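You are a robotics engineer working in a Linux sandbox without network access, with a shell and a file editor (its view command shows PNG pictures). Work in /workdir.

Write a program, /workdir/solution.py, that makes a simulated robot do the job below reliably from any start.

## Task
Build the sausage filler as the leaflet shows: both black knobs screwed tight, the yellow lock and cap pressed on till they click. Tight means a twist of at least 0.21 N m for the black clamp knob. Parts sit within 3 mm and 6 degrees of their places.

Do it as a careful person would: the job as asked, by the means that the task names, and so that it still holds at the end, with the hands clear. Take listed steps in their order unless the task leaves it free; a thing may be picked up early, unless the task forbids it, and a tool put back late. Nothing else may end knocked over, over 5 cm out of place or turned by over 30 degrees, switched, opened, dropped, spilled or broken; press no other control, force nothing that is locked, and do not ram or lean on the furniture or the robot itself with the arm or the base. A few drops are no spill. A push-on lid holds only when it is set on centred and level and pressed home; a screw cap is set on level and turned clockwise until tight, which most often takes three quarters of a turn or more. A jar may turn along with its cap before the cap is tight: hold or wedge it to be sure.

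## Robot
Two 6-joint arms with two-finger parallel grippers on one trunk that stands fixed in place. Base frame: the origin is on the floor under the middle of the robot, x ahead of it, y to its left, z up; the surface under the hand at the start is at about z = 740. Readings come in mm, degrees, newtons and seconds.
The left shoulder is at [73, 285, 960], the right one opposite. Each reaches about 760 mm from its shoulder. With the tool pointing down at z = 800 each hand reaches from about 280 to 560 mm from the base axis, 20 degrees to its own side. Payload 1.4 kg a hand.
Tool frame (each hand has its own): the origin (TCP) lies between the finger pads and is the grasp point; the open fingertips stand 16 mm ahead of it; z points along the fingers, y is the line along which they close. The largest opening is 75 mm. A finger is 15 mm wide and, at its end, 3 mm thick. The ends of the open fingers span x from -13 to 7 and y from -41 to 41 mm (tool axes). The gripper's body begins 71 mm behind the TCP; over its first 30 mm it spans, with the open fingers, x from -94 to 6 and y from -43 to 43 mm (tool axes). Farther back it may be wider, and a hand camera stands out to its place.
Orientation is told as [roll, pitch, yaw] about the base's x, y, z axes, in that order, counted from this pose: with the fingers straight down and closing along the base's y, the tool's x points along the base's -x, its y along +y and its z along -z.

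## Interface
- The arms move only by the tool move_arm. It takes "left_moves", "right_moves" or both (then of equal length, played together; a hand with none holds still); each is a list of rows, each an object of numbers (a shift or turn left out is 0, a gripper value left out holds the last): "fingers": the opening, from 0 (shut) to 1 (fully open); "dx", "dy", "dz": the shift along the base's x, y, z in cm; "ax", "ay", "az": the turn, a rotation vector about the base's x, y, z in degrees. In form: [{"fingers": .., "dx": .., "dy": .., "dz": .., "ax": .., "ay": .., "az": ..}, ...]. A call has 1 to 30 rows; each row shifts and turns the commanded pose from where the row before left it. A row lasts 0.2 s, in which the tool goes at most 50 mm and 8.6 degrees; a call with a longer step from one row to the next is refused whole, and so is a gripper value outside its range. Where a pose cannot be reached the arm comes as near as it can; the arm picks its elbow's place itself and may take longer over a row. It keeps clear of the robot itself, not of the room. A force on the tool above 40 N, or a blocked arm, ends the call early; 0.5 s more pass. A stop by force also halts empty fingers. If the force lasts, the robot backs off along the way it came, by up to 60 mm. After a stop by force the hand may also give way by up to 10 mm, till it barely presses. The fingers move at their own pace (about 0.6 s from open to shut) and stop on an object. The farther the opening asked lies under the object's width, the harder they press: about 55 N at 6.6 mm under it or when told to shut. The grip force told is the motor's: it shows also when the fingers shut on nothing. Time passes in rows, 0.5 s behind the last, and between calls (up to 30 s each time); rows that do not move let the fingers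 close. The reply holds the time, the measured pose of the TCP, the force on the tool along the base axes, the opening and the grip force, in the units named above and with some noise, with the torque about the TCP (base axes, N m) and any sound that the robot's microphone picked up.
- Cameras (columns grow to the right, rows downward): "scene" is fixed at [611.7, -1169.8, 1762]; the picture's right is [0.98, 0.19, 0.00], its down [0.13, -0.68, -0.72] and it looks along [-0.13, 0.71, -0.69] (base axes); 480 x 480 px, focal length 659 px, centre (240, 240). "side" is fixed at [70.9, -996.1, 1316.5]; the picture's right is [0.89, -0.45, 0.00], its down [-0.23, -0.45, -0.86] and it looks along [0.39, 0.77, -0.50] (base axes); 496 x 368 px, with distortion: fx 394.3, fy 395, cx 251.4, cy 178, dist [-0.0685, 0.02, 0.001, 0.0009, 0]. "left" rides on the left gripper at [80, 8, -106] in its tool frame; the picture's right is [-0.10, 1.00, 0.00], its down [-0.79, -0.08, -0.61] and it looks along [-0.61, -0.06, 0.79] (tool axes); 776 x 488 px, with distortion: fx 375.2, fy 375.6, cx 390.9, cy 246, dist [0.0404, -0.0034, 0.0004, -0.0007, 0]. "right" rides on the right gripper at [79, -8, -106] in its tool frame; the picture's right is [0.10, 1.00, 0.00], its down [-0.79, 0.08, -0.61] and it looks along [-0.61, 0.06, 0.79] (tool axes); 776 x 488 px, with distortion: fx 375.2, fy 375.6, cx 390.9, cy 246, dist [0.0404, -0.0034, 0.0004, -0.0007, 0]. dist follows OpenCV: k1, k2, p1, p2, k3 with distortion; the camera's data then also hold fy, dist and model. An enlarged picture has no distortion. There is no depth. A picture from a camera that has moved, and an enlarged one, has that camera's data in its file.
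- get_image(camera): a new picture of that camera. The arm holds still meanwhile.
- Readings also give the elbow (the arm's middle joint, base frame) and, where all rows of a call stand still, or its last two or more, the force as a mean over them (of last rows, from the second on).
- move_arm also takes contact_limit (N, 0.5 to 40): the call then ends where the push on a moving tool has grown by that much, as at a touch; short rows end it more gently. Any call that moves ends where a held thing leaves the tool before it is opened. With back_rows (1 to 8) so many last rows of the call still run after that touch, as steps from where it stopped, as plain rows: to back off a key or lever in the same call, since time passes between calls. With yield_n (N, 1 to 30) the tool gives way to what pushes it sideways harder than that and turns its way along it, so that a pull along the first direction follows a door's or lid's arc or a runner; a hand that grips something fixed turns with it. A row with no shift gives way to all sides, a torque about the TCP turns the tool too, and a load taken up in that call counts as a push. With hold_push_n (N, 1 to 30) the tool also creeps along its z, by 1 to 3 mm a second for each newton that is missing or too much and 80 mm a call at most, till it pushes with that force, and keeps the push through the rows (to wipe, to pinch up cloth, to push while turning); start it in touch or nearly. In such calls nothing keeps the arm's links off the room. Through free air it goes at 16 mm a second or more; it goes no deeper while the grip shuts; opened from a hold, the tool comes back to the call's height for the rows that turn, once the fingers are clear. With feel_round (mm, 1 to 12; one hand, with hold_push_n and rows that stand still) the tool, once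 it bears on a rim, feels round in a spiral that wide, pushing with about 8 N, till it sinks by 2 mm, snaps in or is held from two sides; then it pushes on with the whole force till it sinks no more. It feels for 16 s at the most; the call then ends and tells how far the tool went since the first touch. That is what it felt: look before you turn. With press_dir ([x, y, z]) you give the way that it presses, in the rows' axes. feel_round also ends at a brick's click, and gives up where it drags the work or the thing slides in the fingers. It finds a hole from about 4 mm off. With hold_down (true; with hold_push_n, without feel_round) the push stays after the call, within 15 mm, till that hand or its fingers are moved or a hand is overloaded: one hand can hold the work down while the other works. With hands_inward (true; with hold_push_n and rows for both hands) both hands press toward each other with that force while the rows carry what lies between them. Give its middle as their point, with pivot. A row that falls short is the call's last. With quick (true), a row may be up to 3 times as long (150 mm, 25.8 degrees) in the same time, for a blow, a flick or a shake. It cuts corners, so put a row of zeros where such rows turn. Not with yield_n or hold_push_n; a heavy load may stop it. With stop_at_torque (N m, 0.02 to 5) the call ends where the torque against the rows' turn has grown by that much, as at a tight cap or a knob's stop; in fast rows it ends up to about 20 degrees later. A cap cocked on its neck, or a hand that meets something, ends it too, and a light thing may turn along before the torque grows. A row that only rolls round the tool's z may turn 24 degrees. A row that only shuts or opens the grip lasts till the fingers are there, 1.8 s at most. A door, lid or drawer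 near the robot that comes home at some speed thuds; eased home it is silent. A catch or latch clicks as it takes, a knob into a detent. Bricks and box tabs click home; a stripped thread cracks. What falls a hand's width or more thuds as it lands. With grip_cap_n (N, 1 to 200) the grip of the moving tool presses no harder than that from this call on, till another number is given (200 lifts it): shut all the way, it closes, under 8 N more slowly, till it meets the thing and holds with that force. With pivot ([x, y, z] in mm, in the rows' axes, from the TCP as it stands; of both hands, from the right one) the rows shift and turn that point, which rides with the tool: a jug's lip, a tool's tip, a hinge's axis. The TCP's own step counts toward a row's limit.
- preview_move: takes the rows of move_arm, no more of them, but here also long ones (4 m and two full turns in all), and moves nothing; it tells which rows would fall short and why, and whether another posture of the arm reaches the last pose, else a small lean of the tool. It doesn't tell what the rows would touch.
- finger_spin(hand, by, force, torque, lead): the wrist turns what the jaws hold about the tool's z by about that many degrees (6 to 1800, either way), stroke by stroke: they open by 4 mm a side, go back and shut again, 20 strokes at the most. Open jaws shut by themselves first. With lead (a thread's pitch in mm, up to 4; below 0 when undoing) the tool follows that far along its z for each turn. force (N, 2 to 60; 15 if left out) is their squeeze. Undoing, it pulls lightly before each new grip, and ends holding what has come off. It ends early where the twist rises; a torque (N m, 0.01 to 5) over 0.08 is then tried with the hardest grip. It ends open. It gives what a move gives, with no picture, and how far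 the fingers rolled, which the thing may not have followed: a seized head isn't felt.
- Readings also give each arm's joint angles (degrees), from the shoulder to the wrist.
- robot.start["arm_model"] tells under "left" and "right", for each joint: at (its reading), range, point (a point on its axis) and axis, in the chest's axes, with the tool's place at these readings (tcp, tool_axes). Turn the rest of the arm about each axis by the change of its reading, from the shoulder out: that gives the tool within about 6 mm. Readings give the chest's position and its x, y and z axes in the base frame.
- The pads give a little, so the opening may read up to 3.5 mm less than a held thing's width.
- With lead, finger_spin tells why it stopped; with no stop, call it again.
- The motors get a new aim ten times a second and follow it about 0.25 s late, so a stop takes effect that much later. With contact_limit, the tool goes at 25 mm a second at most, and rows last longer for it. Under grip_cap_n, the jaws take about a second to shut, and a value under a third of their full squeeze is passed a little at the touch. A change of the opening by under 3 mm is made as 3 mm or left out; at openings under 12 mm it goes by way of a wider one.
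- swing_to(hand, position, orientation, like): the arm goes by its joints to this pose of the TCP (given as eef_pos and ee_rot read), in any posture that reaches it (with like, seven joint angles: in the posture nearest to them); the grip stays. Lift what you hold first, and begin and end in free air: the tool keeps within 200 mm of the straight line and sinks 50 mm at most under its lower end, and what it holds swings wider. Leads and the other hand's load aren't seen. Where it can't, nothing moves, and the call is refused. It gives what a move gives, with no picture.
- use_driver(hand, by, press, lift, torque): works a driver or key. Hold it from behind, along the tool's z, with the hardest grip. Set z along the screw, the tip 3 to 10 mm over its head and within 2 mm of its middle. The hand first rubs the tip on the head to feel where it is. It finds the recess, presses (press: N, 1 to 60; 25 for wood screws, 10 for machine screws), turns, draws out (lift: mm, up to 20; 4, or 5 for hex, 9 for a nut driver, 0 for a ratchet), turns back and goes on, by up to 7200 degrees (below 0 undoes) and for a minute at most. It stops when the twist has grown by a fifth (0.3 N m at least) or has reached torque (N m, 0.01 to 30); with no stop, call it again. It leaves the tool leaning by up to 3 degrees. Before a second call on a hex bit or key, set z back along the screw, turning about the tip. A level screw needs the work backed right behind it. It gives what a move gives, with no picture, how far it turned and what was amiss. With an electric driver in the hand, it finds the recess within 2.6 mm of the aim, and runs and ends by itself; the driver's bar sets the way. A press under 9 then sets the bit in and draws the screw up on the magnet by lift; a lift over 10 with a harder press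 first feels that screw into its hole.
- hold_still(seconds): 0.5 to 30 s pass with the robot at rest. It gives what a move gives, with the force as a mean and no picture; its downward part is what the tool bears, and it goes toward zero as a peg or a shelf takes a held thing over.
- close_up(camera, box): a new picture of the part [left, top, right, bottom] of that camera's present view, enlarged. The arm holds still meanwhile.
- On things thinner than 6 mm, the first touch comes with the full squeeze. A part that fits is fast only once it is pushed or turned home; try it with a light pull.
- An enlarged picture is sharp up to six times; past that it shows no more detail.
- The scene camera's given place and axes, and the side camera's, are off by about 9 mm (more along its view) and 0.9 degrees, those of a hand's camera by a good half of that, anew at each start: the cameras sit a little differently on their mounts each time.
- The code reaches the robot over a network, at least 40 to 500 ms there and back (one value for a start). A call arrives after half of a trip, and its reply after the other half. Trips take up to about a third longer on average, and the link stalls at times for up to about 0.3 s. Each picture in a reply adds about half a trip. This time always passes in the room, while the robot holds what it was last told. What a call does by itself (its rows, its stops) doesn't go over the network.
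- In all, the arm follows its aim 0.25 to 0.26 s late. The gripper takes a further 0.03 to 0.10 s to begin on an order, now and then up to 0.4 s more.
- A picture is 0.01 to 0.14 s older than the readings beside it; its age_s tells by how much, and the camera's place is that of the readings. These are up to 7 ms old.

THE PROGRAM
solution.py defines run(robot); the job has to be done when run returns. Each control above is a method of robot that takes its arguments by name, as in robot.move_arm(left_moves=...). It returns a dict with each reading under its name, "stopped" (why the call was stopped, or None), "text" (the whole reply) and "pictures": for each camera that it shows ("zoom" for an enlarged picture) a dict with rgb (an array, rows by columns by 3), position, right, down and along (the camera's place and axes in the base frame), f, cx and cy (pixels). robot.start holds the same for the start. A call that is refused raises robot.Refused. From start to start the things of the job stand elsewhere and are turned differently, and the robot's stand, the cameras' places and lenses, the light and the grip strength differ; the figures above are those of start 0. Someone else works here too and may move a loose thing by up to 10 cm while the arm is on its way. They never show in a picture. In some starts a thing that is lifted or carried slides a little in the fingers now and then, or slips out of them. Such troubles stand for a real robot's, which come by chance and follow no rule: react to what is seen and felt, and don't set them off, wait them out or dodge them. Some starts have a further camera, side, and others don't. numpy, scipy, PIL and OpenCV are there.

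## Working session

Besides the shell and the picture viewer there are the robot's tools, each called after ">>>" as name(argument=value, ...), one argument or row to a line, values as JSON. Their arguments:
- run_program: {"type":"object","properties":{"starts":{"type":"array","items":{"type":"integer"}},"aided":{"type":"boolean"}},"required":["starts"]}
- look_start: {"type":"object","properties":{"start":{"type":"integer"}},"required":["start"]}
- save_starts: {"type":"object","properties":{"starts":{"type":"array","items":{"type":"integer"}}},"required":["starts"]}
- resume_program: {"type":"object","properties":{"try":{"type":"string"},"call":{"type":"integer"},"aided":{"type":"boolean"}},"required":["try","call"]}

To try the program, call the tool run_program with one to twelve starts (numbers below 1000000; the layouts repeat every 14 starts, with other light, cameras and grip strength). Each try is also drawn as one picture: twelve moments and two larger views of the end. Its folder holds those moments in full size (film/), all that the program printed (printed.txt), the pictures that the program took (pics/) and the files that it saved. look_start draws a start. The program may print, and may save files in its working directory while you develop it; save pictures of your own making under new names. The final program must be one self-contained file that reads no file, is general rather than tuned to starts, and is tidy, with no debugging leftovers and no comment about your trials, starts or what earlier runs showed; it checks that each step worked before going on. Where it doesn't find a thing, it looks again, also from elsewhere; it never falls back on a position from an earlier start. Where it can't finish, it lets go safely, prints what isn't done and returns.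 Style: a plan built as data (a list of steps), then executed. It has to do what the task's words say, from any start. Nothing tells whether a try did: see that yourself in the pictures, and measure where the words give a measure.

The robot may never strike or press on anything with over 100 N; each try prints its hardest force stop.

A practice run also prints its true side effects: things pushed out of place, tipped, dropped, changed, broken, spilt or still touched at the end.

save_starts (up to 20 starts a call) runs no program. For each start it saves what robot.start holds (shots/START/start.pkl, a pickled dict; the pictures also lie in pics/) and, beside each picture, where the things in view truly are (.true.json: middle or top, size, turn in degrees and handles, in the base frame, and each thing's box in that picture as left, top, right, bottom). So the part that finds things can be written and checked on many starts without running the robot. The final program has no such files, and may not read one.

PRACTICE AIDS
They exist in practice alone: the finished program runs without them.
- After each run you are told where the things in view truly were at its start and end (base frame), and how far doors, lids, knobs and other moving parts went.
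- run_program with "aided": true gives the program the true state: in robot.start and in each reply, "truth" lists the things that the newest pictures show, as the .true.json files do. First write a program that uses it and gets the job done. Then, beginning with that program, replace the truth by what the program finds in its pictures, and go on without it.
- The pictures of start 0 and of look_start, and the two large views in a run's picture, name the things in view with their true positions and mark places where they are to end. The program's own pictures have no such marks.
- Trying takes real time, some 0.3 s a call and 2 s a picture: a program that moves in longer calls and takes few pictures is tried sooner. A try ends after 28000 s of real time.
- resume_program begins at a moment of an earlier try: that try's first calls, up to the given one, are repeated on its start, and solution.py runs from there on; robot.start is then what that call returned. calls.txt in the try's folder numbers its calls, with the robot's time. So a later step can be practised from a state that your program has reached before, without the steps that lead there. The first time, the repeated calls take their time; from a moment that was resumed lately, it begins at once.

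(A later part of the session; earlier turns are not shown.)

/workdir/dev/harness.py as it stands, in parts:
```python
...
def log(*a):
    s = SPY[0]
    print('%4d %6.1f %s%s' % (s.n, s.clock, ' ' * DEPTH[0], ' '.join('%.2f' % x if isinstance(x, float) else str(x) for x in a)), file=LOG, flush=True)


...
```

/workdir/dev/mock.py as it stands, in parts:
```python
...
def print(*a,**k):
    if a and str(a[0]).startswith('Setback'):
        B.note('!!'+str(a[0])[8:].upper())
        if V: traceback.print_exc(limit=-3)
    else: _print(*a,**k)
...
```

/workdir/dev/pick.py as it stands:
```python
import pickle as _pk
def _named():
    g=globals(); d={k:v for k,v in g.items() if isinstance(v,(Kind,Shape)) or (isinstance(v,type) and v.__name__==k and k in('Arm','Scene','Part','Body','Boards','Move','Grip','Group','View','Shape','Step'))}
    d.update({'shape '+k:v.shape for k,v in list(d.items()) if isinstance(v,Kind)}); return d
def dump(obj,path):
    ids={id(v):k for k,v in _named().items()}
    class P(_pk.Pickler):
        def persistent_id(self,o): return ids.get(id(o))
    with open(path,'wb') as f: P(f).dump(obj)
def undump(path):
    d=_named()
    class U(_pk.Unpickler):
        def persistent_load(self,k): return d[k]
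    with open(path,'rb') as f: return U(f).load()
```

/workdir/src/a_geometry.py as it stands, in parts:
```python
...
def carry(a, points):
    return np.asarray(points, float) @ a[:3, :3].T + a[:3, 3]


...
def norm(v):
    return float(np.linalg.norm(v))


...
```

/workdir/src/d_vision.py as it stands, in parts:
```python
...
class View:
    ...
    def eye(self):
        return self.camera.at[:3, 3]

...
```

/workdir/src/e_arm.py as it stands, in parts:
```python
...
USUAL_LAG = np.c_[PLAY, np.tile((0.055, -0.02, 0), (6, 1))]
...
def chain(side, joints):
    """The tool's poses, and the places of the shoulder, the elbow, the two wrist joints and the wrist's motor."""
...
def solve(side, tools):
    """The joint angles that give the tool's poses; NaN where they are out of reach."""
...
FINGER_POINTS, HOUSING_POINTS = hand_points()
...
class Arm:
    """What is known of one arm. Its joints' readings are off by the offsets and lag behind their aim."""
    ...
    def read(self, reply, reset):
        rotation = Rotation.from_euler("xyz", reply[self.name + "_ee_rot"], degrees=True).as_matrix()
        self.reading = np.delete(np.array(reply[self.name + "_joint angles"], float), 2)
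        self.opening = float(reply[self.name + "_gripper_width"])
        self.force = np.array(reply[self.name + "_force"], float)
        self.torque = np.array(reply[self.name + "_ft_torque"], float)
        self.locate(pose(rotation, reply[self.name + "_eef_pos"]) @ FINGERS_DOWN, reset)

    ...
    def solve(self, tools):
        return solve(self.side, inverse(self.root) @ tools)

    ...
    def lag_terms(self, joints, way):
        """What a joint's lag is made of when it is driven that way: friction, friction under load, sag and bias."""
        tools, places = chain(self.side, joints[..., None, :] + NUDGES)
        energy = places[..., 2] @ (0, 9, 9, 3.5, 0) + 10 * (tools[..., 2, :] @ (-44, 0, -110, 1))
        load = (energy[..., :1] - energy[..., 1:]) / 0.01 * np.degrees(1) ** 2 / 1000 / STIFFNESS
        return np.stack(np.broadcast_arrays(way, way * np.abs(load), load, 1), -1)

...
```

```bash
cd /workdir; export OMP_NUM_THREADS=1 OPENBLAS_NUM_THREADS=1; grep -n "HOUSING\b" src/c_parts.py | head; grep -n -A6 "^HOUSING" src/c_parts.py; cat > /tmp/a1.py <<'E'
exec(open('/workdir/dev/cases.py').read())
np.set_printoptions(precision=1)
def gap(side,q):
    t,p=chain(side,np.array(q,float)); P=carry(t,HOUSING_POINTS)
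    out=[]
    for a,b in ((p[1],p[2]),(p[2],p[3]),(p[3],p[4])):
        L=np.linspace(a,b,50); d=np.linalg.norm(P[:,None]-L,axis=2); i,j=np.unravel_index(d.argmin(),d.shape); out.append((round(d.min()),HOUSING_POINTS[i].round().tolist(),j))
    return out[0]
for q in ([32,49,41,82.1,57.2,-75.9],[32,49,41,80.9,57.4,-77.6],[32,49,41,79,57.5,-79.1],[32,49,41,77.6,57.1,-80.6],[32,49,41,83,58.4,-82.7],[32,49,41,82.66,58.2,-85],[32,49,41,87,58.2,-85],[47,48,44,80.5,124,77.6],[0,0,90,85,90,0],[0,0,90,85,90,110]):
    print(q,gap(1,q))
# extremes reached in all runs
import glob
R=np.vstack([np.loadtxt(f) for f in glob.glob('runs/04[0-3]*/lag.txt')])
print(len(R))
big=R[np.abs(R[:,9:15]-R[:,27:33]).max(1)>2.2]
print(len(big))
for r in big[np.argsort(-np.abs(big[:,9:15]-big[:,27:33]).max(1))][:25]: print(int(r[0]),int(r[1]),r[3:9].round(0),(r[9:15]-r[27:33]))
print('wrist>78:',(R[:,6]>78).sum(), 'wrist>82', (R[:,6]>82).sum(), R[:,6].max())
E
python3 /tmp/a1.py
```

```text
118:HOUSING = Shape([Block((-99, -49, -108), (12, 49, -66)), Block((-84, -40, -225), (-4, 40, -108)),
118:HOUSING = Shape([Block((-99, -49, -108), (12, 49, -66)), Block((-84, -40, -225), (-4, 40, -108)),
119-                 Block((-4, -16, -130), (66, 16, -96)), Block((64, -22, -124), (96, 22, -90), [(0.8, 0, 0.6, 13)])])
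120-STAND = Shape([Block((120, -465, 828), (163, 465, 897))])
121-PAD = np.array([(6.2, -60), (6.2, 16), (-4.8, 16), (-74.7, -60)])
122-
123-
124-# ---------------------------------------------------------------- ways to hold them
[32, 49, 41, 82.1, 57.2, -75.9] (3, [-71.0, -40.0, -225.0], np.int64(43))
[32, 49, 41, 80.9, 57.4, -77.6] (4, [-84.0, -13.0, -225.0], np.int64(48))
[32, 49, 41, 79, 57.5, -79.1] (4, [-84.0, -13.0, -225.0], np.int64(48))
[32, 49, 41, 77.6, 57.1, -80.6] (4, [-84.0, -13.0, -225.0], np.int64(48))
[32, 49, 41, 83, 58.4, -82.7] (5, [-84.0, -13.0, -225.0], np.int64(47))
[32, 49, 41, 82.66, 58.2, -85] (4, [-84.0, -13.0, -225.0], np.int64(47))
[32, 49, 41, 87, 58.2, -85] (4, [-84.0, -13.0, -225.0], np.int64(47))
[47, 48, 44, 80.5, 124, 77.6] (3, [-84.0, 13.0, -225.0], np.int64(48))
[0, 0, 90, 85, 90, 0] (9, [-4.0, 0.0, -225.0], np.int64(41))
[0, 0, 90, 85, 90, 110] (9, [-57.0, 40.0, -225.0], np.int64(40))
5389
409
184 -1 [ 9. 36. 68. 87. 84. 81.] [  1.1  -6.9  36.3 -50.5   5.6   2.6]
188 -1 [ 9. 32. 72. 87. 82. 81.] [  1.1  -3.5  31.7 -50.5   7.3   2.8]
192 -1 [ 9. 31. 76. 86. 80. 80.] [  1.2  -2.   28.6 -49.9   8.9   3. ]
173 -1 [11. 38. 69. 84. 84. 82.] [  0.8  -3.8  26.1 -36.8   5.4   2.5]
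520 -1 [13.  7. 95. 75. 52. 85.] [ -2.7  28.4  -0.9 -24.9  36.5  -1.2]
517 -1 [14.  8. 92. 76. 53. 87.] [ -4.3  27.5   2.2 -25.8  36.2  -2.6]
169 -1 [11. 40. 68. 83. 85. 82.] [  0.8  -5.4  27.6 -36.2   5.1   2.6]
165 -1 [11. 43. 66. 83. 85. 81.] [  0.8  -8.4  29.4 -36.1   4.5   2.7]
523 -1 [12.  7. 98. 73. 53. 85.] [ -1.8  27.8  -2.9 -24.   36.1  -0.7]
514 -1 [16. 11. 90. 76. 53. 88.] [ -6.1  24.7   4.2 -26.1  35.9  -4.1]
215 -1 [11. 38. 66. 81. 71. 83.] [ -0.6  -4.   30.1 -34.5  19.1   1.2]
211 -1 [12. 39. 64. 80. 72. 83.] [ -0.6  -5.4  31.5 -33.6  17.5   1.1]
217 -1 [11. 36. 68. 80. 71. 83.] [ -0.5  -2.2  27.3 -32.9  18.7   1. ]
213 -1 [12. 39. 67. 79. 73. 83.] [ -0.6  -4.8  29.3 -32.5  17.1   1.1]
511 -1 [17. 15. 77. 82. 57. 91.] [ -7.3  20.4  16.5 -32.1  32.2  -6.5]
167 -1 [11. 40. 71. 79. 85. 82.] [  0.8  -5.4  24.1 -32.1   4.8   2.6]
171 -1 [11. 38. 73. 79. 85. 82.] [  0.7  -3.9  22.7 -32.    5.    2.5]
190 -1 [10. 30. 88. 66. 83. 82.] [  1.   -1.2  16.5 -30.1   6.1   1.9]
209 -1 [12. 38. 68. 77. 75. 83.] [ -0.7  -4.1  27.8 -29.9  15.4   1.1]
186 -1 [10. 31. 87. 65. 84. 82.] [  0.9  -1.8  16.9 -28.7   5.    1.6]
182 -1 [10. 32. 86. 64. 85. 82.] [  0.8  -3.3  18.3 -27.7   4.    1.5]
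180 -1 [ 8. 32. 86. 63. 85. 82.] [  1.2  -3.2  18.  -27.3   4.    1.5]
229 -1 [12. 34. 65. 86. 66. 83.] [  0.2   5.6  20.7 -26.9  26.4   0.9]
225 -1 [12. 36. 64. 85. 68. 83.] [  1.    4.   21.9 -26.2  23.4   1.4]
233 -1 [12. 31. 71. 83. 67. 84.] [  1.1   9.6  15.  -23.9  24.6   0.2]
wrist>78: 779 wrist>82 312 86.711
```

```bash
cd /workdir; export OMP_NUM_THREADS=1 OPENBLAS_NUM_THREADS=1; cat > /tmp/a1.py <<'E'
exec(open('/workdir/dev/cases.py').read())
np.set_printoptions(precision=1)
CAM=HOUSING_POINTS[HOUSING_POINTS[:,0]>30]
def gap(side,q):
    t,p=chain(side,np.array(q,float)); P=carry(t,CAM)
    L=np.linspace(p[1],p[2],50); d=np.linalg.norm(P[:,None]-L,axis=2); i,j=np.unravel_index(d.argmin(),d.shape); return (round(d.min()),CAM[i].round().tolist(),int(j))
for q in ([32,49,41,82.1,57.2,-75.9],[32,49,41,80.9,57.4,-77.6],[32,49,41,79,57.5,-79.1],[32,49,41,77.6,57.1,-80.6],[32,49,41,82.66,58.2,-85],[47,48,44,80.5,124,77.6],[0,0,90,85,90,0],[0,0,90,85,90,110]):
    print(q,gap(1,q))
import glob
for f in sorted(glob.glob('runs/04[23]*/lag.txt')):
    R=np.loadtxt(f); e=R[:,9:15]-R[:,27:33]; e=np.where(R[:,21:27]!=0,e,0)
    k=np.abs(e).max(1)>2.0
    print(f,len(R),k.sum())
    last=-99
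    for r,ee in zip(R[k],e[k]):
        if r[0]-last>25: print('   ',int(r[0]),int(r[1]),r[2],r[3:9].round(0),ee)
        last=r[0]
E
python3 /tmp/a1.py
```

```text
[32, 49, 41, 82.1, 57.2, -75.9] (148, [38.0, -16.0, -130.0], 39)
[32, 49, 41, 80.9, 57.4, -77.6] (150, [38.0, -16.0, -130.0], 40)
[32, 49, 41, 79, 57.5, -79.1] (152, [38.0, -16.0, -130.0], 42)
[32, 49, 41, 77.6, 57.1, -80.6] (153, [38.0, -16.0, -130.0], 43)
[32, 49, 41, 82.66, 58.2, -85] (152, [38.0, -16.0, -130.0], 41)
[47, 48, 44, 80.5, 124, 77.6] (150, [38.0, 16.0, -130.0], 40)
[0, 0, 90, 85, 90, 0] (92, [66.0, -5.0, -130.0], 25)
[0, 0, 90, 85, 90, 110] (138, [38.0, 5.0, -130.0], 49)
runs/043_start29/lag.txt 289 8
    263 1 0.0 [29. 59. 44. 71. 89.  0.] [ 0.3 -1.1  2.4 -1.3  0.1  0.1]
    327 1 2.0 [ 36.   3. 123.   9.  82.  -6.] [ 0.2 -0.1 -0.7 -2.   0.6 -0. ]
    404 -1 0.0 [  1.  80.  21.  43.  55. -37.] [ 0.2 -7.6 15.8 -8.1 -0.4  1.2]
    452 -1 1.0 [ 39.  18.  90.  25.  61. -20.] [ 0.1 -1.1  0.  -2.  -0.5  0.2]
    842 -1 0.0 [ 44.  41.  55.  81.  79. -85.] [-0.1 -0.8  2.  -0.8  0.2  0. ]
    954 -1 0.6 [44. 38. 46. 68. 94. 16.] [-0.   1.1 -2.5  1.1 -0.   0.2]
runs/043_start32/lag.txt 329 7
    299 -1 0.0 [ 32.  19. 110.  35.  82.  44.] [ 0.1  0.3 -1.3  2.1  0.9 -0.8]
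    381 1 0.0 [-15.  63.  35.  34. 102.  11.] [ 0.   0.3 -2.1  1.5  0.1 -0.2]
    554 -1 0.0 [-26.  25. 134.  -2.  89.  -6.] [-0.2  0.3  0.7 -3.  -0.7 -0.6]
    714 1 0.0 [ 30.  44.  53.  77. 116.  78.] [ 0.2  0.9 -2.6  1.6  0.1  0. ]
    1070 1 0.0 [59. 51. 75. 26. 90. -2.] [-0.1  0.6 -2.4  1.6 -0.3  0.2]
runs/043_start33/lag.txt 264 3
    306 -1 0.0 [45. 53. 35. 68. 96. 15.] [-0.2 -1.1  2.5 -0.8 -0.2 -0.5]
    343 1 0.0 [34. 75. 26. 45. 95.  8.] [-0.1 -1.6  3.2 -1.8 -0.   0.2]
runs/043_start34/lag.txt 333 10
    424 1 2.0 [47. 27. 58. 56. 88. -7.] [-0.3 -1.5  0.2 -2.2 -0.4  0. ]
    936 1 0.0 [ 47.  48.  44.  75. 126.  78.] [-0.  -0.4  2.1 -1.2 -0.6 -0. ]
runs/043_start35/lag.txt 223 14
    258 -1 0.0 [ 16.  67.  34.  29. 102.  13.] [ 0.   1.4 -4.4  3.5  0.   0. ]
runs/043_start36/lag.txt 254 5
    205 1 0.0 [ 21.  47.  47.  61.  73. -63.] [-0.6 -1.1  2.7 -0.9 -0.4 -0.6]
    370 1 2.0 [ 43.  17. 114.  -3.  88.   0.] [ 0.   0.   0.  -2.2 -0.4  0. ]
    519 1 2.0 [47. 24. 65. 57. 90.  5.] [ 0.  -1.3  0.  -2.2 -0.4  0. ]
    699 1 0.0 [ 18.  37.  52.  78.  92. -38.] [ 0.  -0.9  2.2  0.  -0.3 -0.1]
runs/043_start37/lag.txt 279 12
    185 -1 0.0 [-31.  77.  25.  52.  93.  14.] [-0.1 -5.1  9.2 -3.7  0.2 -0.3]
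    379 1 2.0 [44. 34. 47. 70. 82. -8.] [-0.1 -0.3 -2.2 -0.6  0.   0.2]
    647 -1 0.0 [ 32.  52.  35.  83.  64. -68.] [-0.1 -0.5  2.  -0.9 -0.1  0.1]
    690 -1 0.0 [ 32.  53.  35.  83.  64. -67.] [ 0.1 -0.8  2.3 -1.2 -0.1 -0.1]
runs/043_start38/lag.txt 348 16
    279 -1 0.0 [35. 44. 71. 55. 88. -2.] [ 0.3 -1.1  2.5 -1.   0.8  0.7]
    421 1 2.0 [ 44.  -8. 124.  -7.  89.   5.] [-0.2 -1.3 -0.2 -4.   0.   0. ]
    642 -1 0.0 [ -2.  73.  27.  61.  60. -57.] [ 0.5 -2.8  8.  -4.2 -0.9  0.9]
    679 -1 0.0 [ -3.  65.  44.  48.  53. -56.] [-0.1 -0.2  2.6 -1.4 -0.3 -0. ]
runs/043_start39/lag.txt 206 10
    246 -1 2.0 [ 15.   2. 121.  19.  86.  -5.] [-0.  -1.3 -0.2 -2.1  0.3 -0.3]
    371 1 0.0 [-35.  32.  60.  82.  87.  42.] [ 0.3 -1.5  2.3 -1.5  0.   0.5]
    444 1 0.0 [-37.  32.  59.  82.  87.  42.] [ 0.4 -1.9  3.4 -2.1  0.7  0.3]
    486 1 0.0 [-47.  32.  60.  82.  87.  42.] [-0.  -1.7  3.2 -2.1  0.6  0.1]
    526 1 0.0 [-47.  32.  59.  82.  87.  42.] [ 0.  -1.8  3.4 -2.2  0.4  0.2]
runs/043_start41/lag.txt 455 12
    158 1 0.3 [ 47.  68.  36.  43. 105.  10.] [ 0.1 -1.1  2.3 -1.3 -0.1 -0.1]
    284 -1 0.0 [-14.  12.  82.  70.  64. -52.] [ 0.7 -0.8  2.7 -0.9 -0.5 -0. ]
    715 1 0.0 [ 10.  37.  52.  78.  90. -43.] [ 0.2 -1.4  2.4 -1.1  0.1  0.2]
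    782 -1 0.0 [ -4.  67.  37.  63.  64. -75.] [ 0.4 -1.   2.6 -1.2 -0.4 -0.4]
    1186 -1 0.0 [ 33.  46.  48.  77.  63. -81.] [ 0.1  0.7 -2.2  1.1 -0.   0.2]
    1432 1 0.0 [-40.  -3.  97.  80.  90. -26.] [-0.1 -2.   1.   0.7 -0.5 -0.5]
```

```bash
cd /workdir; python3 - <<'E'
import numpy as np,re
np.set_printoptions(precision=1,suppress=True,linewidth=200)
run='043_start39'
R=np.loadtxt(f'runs/{run}/lag.txt')
print([l.split()[0]+l.split("'hand': ")[1][1] for l in open(f'runs/{run}/log.txt') if 'swing_to' in l])
for r in R:
    if r[1]==1 and 330<r[0]<530: print(int(r[0]),r[3:9].round(0),r[9:15],r[27:33],r[33:39].round(0))
E
```

```text
['58r', '102l', '331r', '404r']
332 [-29. -24.  86.  82.  95. -34.] [ 0.5 -0.5 -0.  -0.8  0.1  0.3] [ 0.  -0.5 -0.8 -0.8  0.4 -0.3] [ 12. -19. -10.  -2.   6. -10.]
335 [-47.   6.  67.  65.  84.  42.] [-0.  -0.3  1.4 -2.3 -1.1  1.1] [-0.3  1.  -0.5 -0.8 -0.8  0.3] [-18.  28. -17. -18. -12.  77.]
338 [-22.   8.  67.  57.  83.  43.] [ 0.8  0.2  2.2 -2.6 -0.2  1.2] [ 0.2  0.4  0.9 -1.2 -0.3  0.7] [26.  2.  1. -9. -0.  2.]
341 [-6. -4. 73. 72. 88.  1.] [ 0.8 -1.6  2.3 -0.4  0.5  0.2] [ 0.5 -0.8  1.2  0.8  0.2 -0.2] [ 16. -13.   7.  13.   5. -41.]
344 [  9.   7.  69.  55.  92. -40.] [ 0.5  1.3 -1.4 -0.8  0.3  0.2] [ 0.6  0.3 -0.4 -1.5  0.3 -0.1] [ 16.  12.  -5. -16.   4. -41.]
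347 [ 35.   3.  69.  63.  91. -39.] [ 0.2 -0.5 -0.6  1.  -0.4  0.8] [ 0.6 -1.2 -0.8  0.3 -0.9  0.8] [25. -3. -0.  9. -0.  1.]
350 [ 17. -24.  86.  83.  81.  37.] [-0.1 -0.9  1.8 -0.6 -0.9  1.1] [-0.2 -0.6  1.3  0.5 -0.7  0.8] [-18. -27.  18.  18. -11.  76.]
353 [-41.  -6.  98.  82.  89. -24.] [ 0.   0.6  1.1 -0.9 -0.1  0.3] [-0.1  0.5  1.4 -1.   0.3 -0.1] [-57.  18.  11.  -1.   7. -60.]
356 [42. 34. 51. 70. 86.  6.] [ 0.2  1.6 -1.1 -1.1 -1.1  1.1] [ 0.4  1.  -0.7 -1.1 -0.8  0.9] [ 82.  40. -47. -12.  -4.  30.]
365 [-40.  -5.  98.  82.  89. -24.] [-0.1 -1.   1.3  0.3 -0.2  0.2] [-0.1 -0.9  1.3 -0.1  0.2 -0. ] [-82. -40.  47.  12.   3. -30.]
368 [-23.  -4. 107.  78.  88. -37.] [ 0.8  0.9  0.9 -0.6 -0.9  0.4] [ 0.4  0.7  1.3 -1.  -0.9 -0. ] [ 18.   1.   9.  -4.  -1. -12.]
371 [-35.  32.  60.  82.  87.  42.] [ 0.2 -0.2  1.5 -1.4 -0.9  1.5] [-0.1  1.3 -0.9  0.1 -0.9  1. ] [-11.  35. -44.   2.  -1.  79.]
374 [-9. 36. 53. 80. 87. 43.] [ 0.4  0.5  0.7 -2.2 -0.8  1.1] [ 0.6  0.7 -0.5 -0.9 -0.9  1.1] [26.  4. -6. -3. -0.  1.]
377 [ 5. 19. 80. 78. 88.  2.] [ 0.5 -1.2  1.  -1.1 -0.1  0.1] [ 0.5 -1.2  1.2 -1.   0.1 -0. ] [ 14. -18.  27.  -2.   1. -41.]
380 [ 20.  35.  56.  78.  89. -39.] [ 0.2  2.1 -1.9  0.4  0.  -0.2] [ 0.5  0.6 -0.4  0.1  0.1 -0. ] [ 14.  17. -26.   0.   1. -41.]
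383 [ 45.  29.  65.  79.  88. -39.] [ 0.2 -0.  -1.1  1.1 -0.7  0.8] [ 0.4 -1.2  1.1  0.2 -0.9  1.1] [25. -4.  7.  2. -1.  0.]
386 [ 33.  -4. 106.  79.  88.  39.] [ 0.1 -0.8  1.1 -1.3 -1.1  1.4] [ 0.  -0.6  0.5 -1.  -0.8  0.9] [-12. -34.  41.  -1.  -1.  78.]
389 [-41.  -5.  96.  83.  89. -24.] [ 0.3 -1.2  0.1  0.1 -0.7  0.5] [ 0.1 -0.7 -1.   0.5  0.1 -0.1] [-73.  -1.  -8.   3.   0. -63.]
405 [-34.  -3. 106.  77.  88. -36.] [ 0.6 -0.3  0.9 -0.1 -1.3  0.1] [ 0.4  0.8  0.8 -1.  -0.9 -0.1] [  7.   1.  10.  -4.  -2. -12.]
408 [-45.  32.  61.  82.  87.  43.] [ 0.1 -0.7  1.7 -1.4 -0.4  0.9] [ 0.2  0.7 -0.6  0.4 -1.   1. ] [-11.  34. -44.   3.  -1.  79.]
411 [-20.  37.  52.  80.  87.  42.] [ 1.  -0.7  2.  -2.5  0.7  1.3] [ 0.5  0.4 -0.4 -0.7  0.1  1. ] [25.  4. -7. -4.  0.  0.]
414 [-6. 20. 79. 79. 88.  1.] [ 1.  -2.5  2.  -1.4  0.3  0.2] [ 0.6 -1.   0.9 -0.9  0.3 -0. ] [ 15. -19.  28.  -2.   1. -41.]
417 [  9.  35.  56.  77.  90. -39.] [ 0.3  1.5 -2.3  0.  -0.4 -0.4] [ 0.7  0.1 -0.2 -1.   0.3 -0. ] [ 14.  16. -25.  -0.   1. -41.]
420 [ 34.  30.  63.  80.  89. -39.] [ 0.4 -1.4  0.9  0.1 -1.3  0.3] [ 0.6 -1.7  1.1  0.2 -0.8 -0.2] [25. -4.  7.  3. -1. -0.]
423 [ 22.  -5. 107.  79.  88.  39.] [ 0.6 -1.3  0.9 -1.  -0.5  1.4] [ 0.1 -1.4  1.  -0.6 -1.   1. ] [-12. -34.  43.  -2.  -1.  79.]
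426 [-40.  -5.  97.  82.  89. -23.] [ 0.  -1.7 -0.1  0.2 -0.1 -0.1] [ 0.2 -1.4 -0.9  0.1  0.2 -0.1] [-62.  -1.  -9.   4.   1. -63.]
429 [46. 37. 56. 71. 90. 52.] [ 0.8  0.8 -0.7 -1.1  1.   1.5] [ 0.5  0.7 -0.6 -0.8  0.1  1.1] [ 87.  43. -41. -11.   2.  76.]
438 [-40.  -5.  97.  82.  89. -23.] [-0.1 -2.   1.2  0.8 -1.3 -0.1] [ 0.1 -1.5  1.   0.2 -0.7 -0.1] [-87. -43.  42.  11.  -1. -75.]
441 [-25.  -4. 107.  78.  88. -37.] [ 0.6 -0.1  1.  -0.6 -1.3  0.3] [ 0.6  0.3  1.1 -0.8 -0.9 -0.1] [ 15.   1.   9.  -3.  -1. -13.]
444 [-37.  32.  59.  82.  87.  42.] [ 0.4 -1.4  2.8 -1.7 -0.3  1.5] [ 0.   0.5 -0.6  0.4 -1.   1.1] [-11.  35. -44.   2.  -1.  79.]
447 [-12.  37.  52.  80.  87.  43.] [ 0.7 -0.2  1.4 -1.9  0.7  1.2] [ 0.6  0.3 -0.4 -0.8  0.5  1.1] [26.  4. -5. -4.  0.  1.]
450 [ 2. 19. 80. 78. 88.  1.] [ 0.8 -2.1  0.9 -0.7  0.2  0.4] [ 0.7 -1.8  1.1 -1.   0.6 -0.1] [ 14. -18.  28.  -1.   1. -41.]
453 [ 17.  35.  55.  79.  89. -39.] [ 0.5  1.3 -1.2  0.2 -0.1 -0.2] [ 0.7  0.1 -0.3  0.3  0.4 -0.1] [ 14.  17. -26.   1.   0. -41.]
456 [ 42.  29.  64.  80.  89. -38.] [ 0.1 -0.9 -0.2  0.6 -1.2  0.5] [ 0.7 -1.9  1.   0.2 -0.8  1.1] [25. -4.  8.  2. -1.  0.]
459 [ 29.  -5. 106.  78.  87.  39.] [ 0.8 -1.4  0.7 -1.  -0.4  1.9] [ 0.1 -1.4  0.5 -0.8 -1.   0.8] [-12. -34.  42.  -1.  -1.  78.]
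462 [-40.  -5.  97.  82.  89. -23.] [ 0.1 -1.8 -0.3  0.5 -0.2  0. ] [ 0.2 -1.4 -0.7  0.3  0.3 -0.1] [-70.  -1.  -9.   4.   1. -62.]
483 [-35.  -4. 105.  78.  89. -36.] [ 0.7 -0.5  1.8 -0.8 -1.5 -0. ] [ 0.5  0.1  0.6 -0.9 -0.8 -0.1] [  5.   1.  10.  -4.  -1. -13.]
486 [-47.  32.  60.  82.  87.  42.] [ 0.1 -1.3  2.7 -1.7 -0.3  1. ] [ 0.1  0.4 -0.5  0.4 -0.9  0.9] [-11.  34. -43.   2.  -1.  79.]
489 [-21.  37.  51.  80.  87.  43.] [ 0.6 -1.   2.7 -2.7  0.8  1.1] [ 0.6  0.2 -0.3 -1.   0.2  1. ] [26.  4. -5. -4.  0.  0.]
492 [-7. 19. 79. 79. 88.  1.] [ 0.8 -1.9  1.6 -1.5  0.3  0.3] [ 0.6 -1.6  1.  -1.   0.5 -0.1] [ 14. -19.  29.  -2.   1. -41.]
495 [  7.  35.  55.  78.  89. -39.] [ 0.6  1.  -0.8 -0.7 -0.2 -0.1] [ 0.7  0.  -0.2 -0.4  0.4 -0. ] [ 14.  17. -25.  -0.   1. -41.]
498 [ 32.  29.  65.  80.  89. -39.] [ 0.4 -0.8 -0.6  0.8 -1.2  0.8] [ 0.6 -1.7  1.2  0.2 -0.7  1. ] [25. -5.  8.  3. -1.  0.]
501 [ 20.  -4. 106.  79.  87.  39.] [ 1.  -1.3  0.9 -1.3 -0.3  1.9] [ 0.1 -1.3  0.6 -1.  -0.9  0.9] [-12. -34.  42.  -1.  -1.  78.]
504 [-40.  -5.  97.  83.  89. -23.] [ 0.  -1.8 -0.2  0.1 -0.2 -0.1] [ 0.2 -1.3 -0.5  0.5  0.3 -0.1] [-60.  -1.  -9.   4.   1. -62.]
523 [-35.  -4. 106.  78.  89. -37.] [ 0.7 -0.3  1.4 -0.5 -1.4  0.2] [ 0.6 -0.   0.8 -1.1 -0.7 -0.1] [  6.   1.  10.  -4.  -1. -13.]
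526 [-47.  32.  59.  82.  87.  42.] [ 0.1 -1.4  3.1 -1.8 -0.5  1.2] [ 0.1  0.3 -0.3  0.3 -0.9  1. ] [-11.  34. -43.   2.  -1.  79.]
529 [-21.  36.  52.  80.  87.  43.] [ 0.6 -0.1  1.6 -2.4 -0.   1. ] [ 0.6  0.1 -0.2 -0.9 -0.3  1.1] [26.  4. -5. -4.  0.  0.]
```

```bash
cd /workdir; export OMP_NUM_THREADS=1 OPENBLAS_NUM_THREADS=1; cat > /tmp/a1.py <<'E'
exec(open('/workdir/dev/cases.py').read())
np.set_printoptions(precision=2)
import glob
# desync model: true command = believed with position offset d (base axes) and rotation offset E (tool axes)
def design(side,q):
    t=chain(side,q)[0]; cols=[]
    for k in range(6):
        e=np.zeros(6); e[k]=0.05
        u=t.copy()
        if k<3: u[:3,3]+=e[:3]
        else: u[:3,:3]=t[:3,:3]@Rotation.from_rotvec(e[3:],degrees=True).as_matrix()
        cols.append((solve(side,u)-solve(side,t))/0.05)
    return np.array(cols).T
A0=Arm.__new__(Arm)
for f in ['runs/043_start%d'%s for s in (34,39,36,29)]:
    R=np.loadtxt(f+'/lag.txt'); sw=[(int(l.split()[0]),1 if "'hand': 'l" in l else -1) for l in open(f+'/log.txt') if 'swing_to' in l]
    for side in (1,-1):
        A0.side=side
        cuts=[0]+[n for n,s in sw if s==side]+[9999]
        print(f,side,cuts[1:-1])
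        for a,b in zip(cuts,cuts[1:]):
            S=R[(R[:,1]==side)&(R[:,0]>a)&(R[:,0]<b)&(R[:,2]<1.5)]
            for W in np.array_split(S,max(1,len(S)//35)):
                if len(W)<15: continue
                X=[];y=[]
                for r in W:
                    q=r[3:9]; dr=r[21:27]; usual=(A0.lag_terms(q,dr)*USUAL_LAG).sum(-1)
                    D=design(side,q)
                    for j in np.flatnonzero(dr):
                        X.append(-D[j]); y.append(r[9+j]-r[15+j]-usual[j])
                X=np.array(X);y=np.array(y); ok=np.isfinite(X).all(1); X=X[ok];y=y[ok]
                p=np.linalg.solve(X.T@X+0.01*np.eye(6),X.T@y)
                print('   ',int(W[0,0]),int(W[-1,0]),len(W),p,'rms %.2f -> %.2f'%(np.sqrt((y**2).mean()),np.sqrt(((y-X@p)**2).mean())))
E
python3 /tmp/a1.py
```

```text
runs/043_start34 1 [58, 135]
    137 298 44 [-0.71  0.34  0.96 -0.03 -0.03  0.03] rms 0.35 -> 0.32
    299 659 44 [-0.92  0.31  0.92 -0.01  0.09 -0.04] rms 0.33 -> 0.26
    662 877 43 [-0.22 -0.69  1.16 -0.14 -0.06  0.06] rms 0.41 -> 0.24
    878 975 43 [ 0.53 -2.25  6.34  0.32 -0.14 -0.21] rms 1.37 -> 0.47
runs/043_start34 -1 [60, 119]
    62 110 16 [-1.31 -0.46  0.89  0.04  0.2  -0.27] rms 0.32 -> 0.23
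    122 605 52 [ 0.19  0.3   0.43  0.52 -0.36 -0.01] rms 0.60 -> 0.27
    606 850 52 [ 0.06  0.58 -0.11  0.44 -0.16 -0.06] rms 0.43 -> 0.23
runs/043_start39 1 [102]
    130 374 39 [-0.08  1.54  1.88 -0.24  0.06  0.23] rms 0.60 -> 0.44
    377 544 39 [-0.25  4.84  0.32 -0.49  0.62  0.16] rms 1.01 -> 0.32
runs/043_start39 -1 [58, 331, 404]
    60 322 45 [ 0.08  0.35  0.67 -0.02  0.08  0.02] rms 0.36 -> 0.30
    332 396 22 [ 0.02  0.57  0.35  0.01  0.05 -0.07] rms 0.38 -> 0.37
    405 544 46 [-0.44  0.03  0.1   0.12  0.12  0.1 ] rms 0.34 -> 0.32
runs/043_start36 1 [78]
    80 306 41 [ 1.78 -0.96 -1.45  0.13 -0.09 -0.41] rms 0.55 -> 0.39
    307 475 40 [ 0.11 -1.06 -3.72  0.17  0.11 -0.53] rms 0.57 -> 0.28
    478 716 40 [ 2.06 -1.17 -3.1   0.22  0.08 -0.56] rms 0.51 -> 0.24
runs/043_start36 -1 [59, 172]
    61 162 27 [-0.38  0.22  0.73 -0.04  0.04 -0.1 ] rms 0.27 -> 0.25
    175 722 45 [ 0.46  0.13  0.22  0.09 -0.02  0.12] rms 0.29 -> 0.26
runs/043_start29 1 [76, 135, 279, 792]
    137 270 44 [ 0.42 -0.35  2.06 -0.04  0.1  -0.02] rms 0.56 -> 0.32
    281 674 63 [-0.15  0.88  0.33 -0.03  0.02 -0.08] rms 0.31 -> 0.27
runs/043_start29 -1 [57, 104, 416]
    106 404 20 [ 1.42  0.78 -3.23 -0.67  0.4  -0.13] rms 1.91 -> 0.52
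    419 601 44 [-1.04 -0.32 -0.21 -0.04  0.29  0.08] rms 0.37 -> 0.31
    616 896 43 [ 1.37  0.86 -0.26 -0.47 -0.19 -0.11] rms 0.85 -> 0.27
    902 1045 43 [ 2.11  2.39 -3.08 -0.48 -0.32 -0.1 ] rms 0.81 -> 0.25
```

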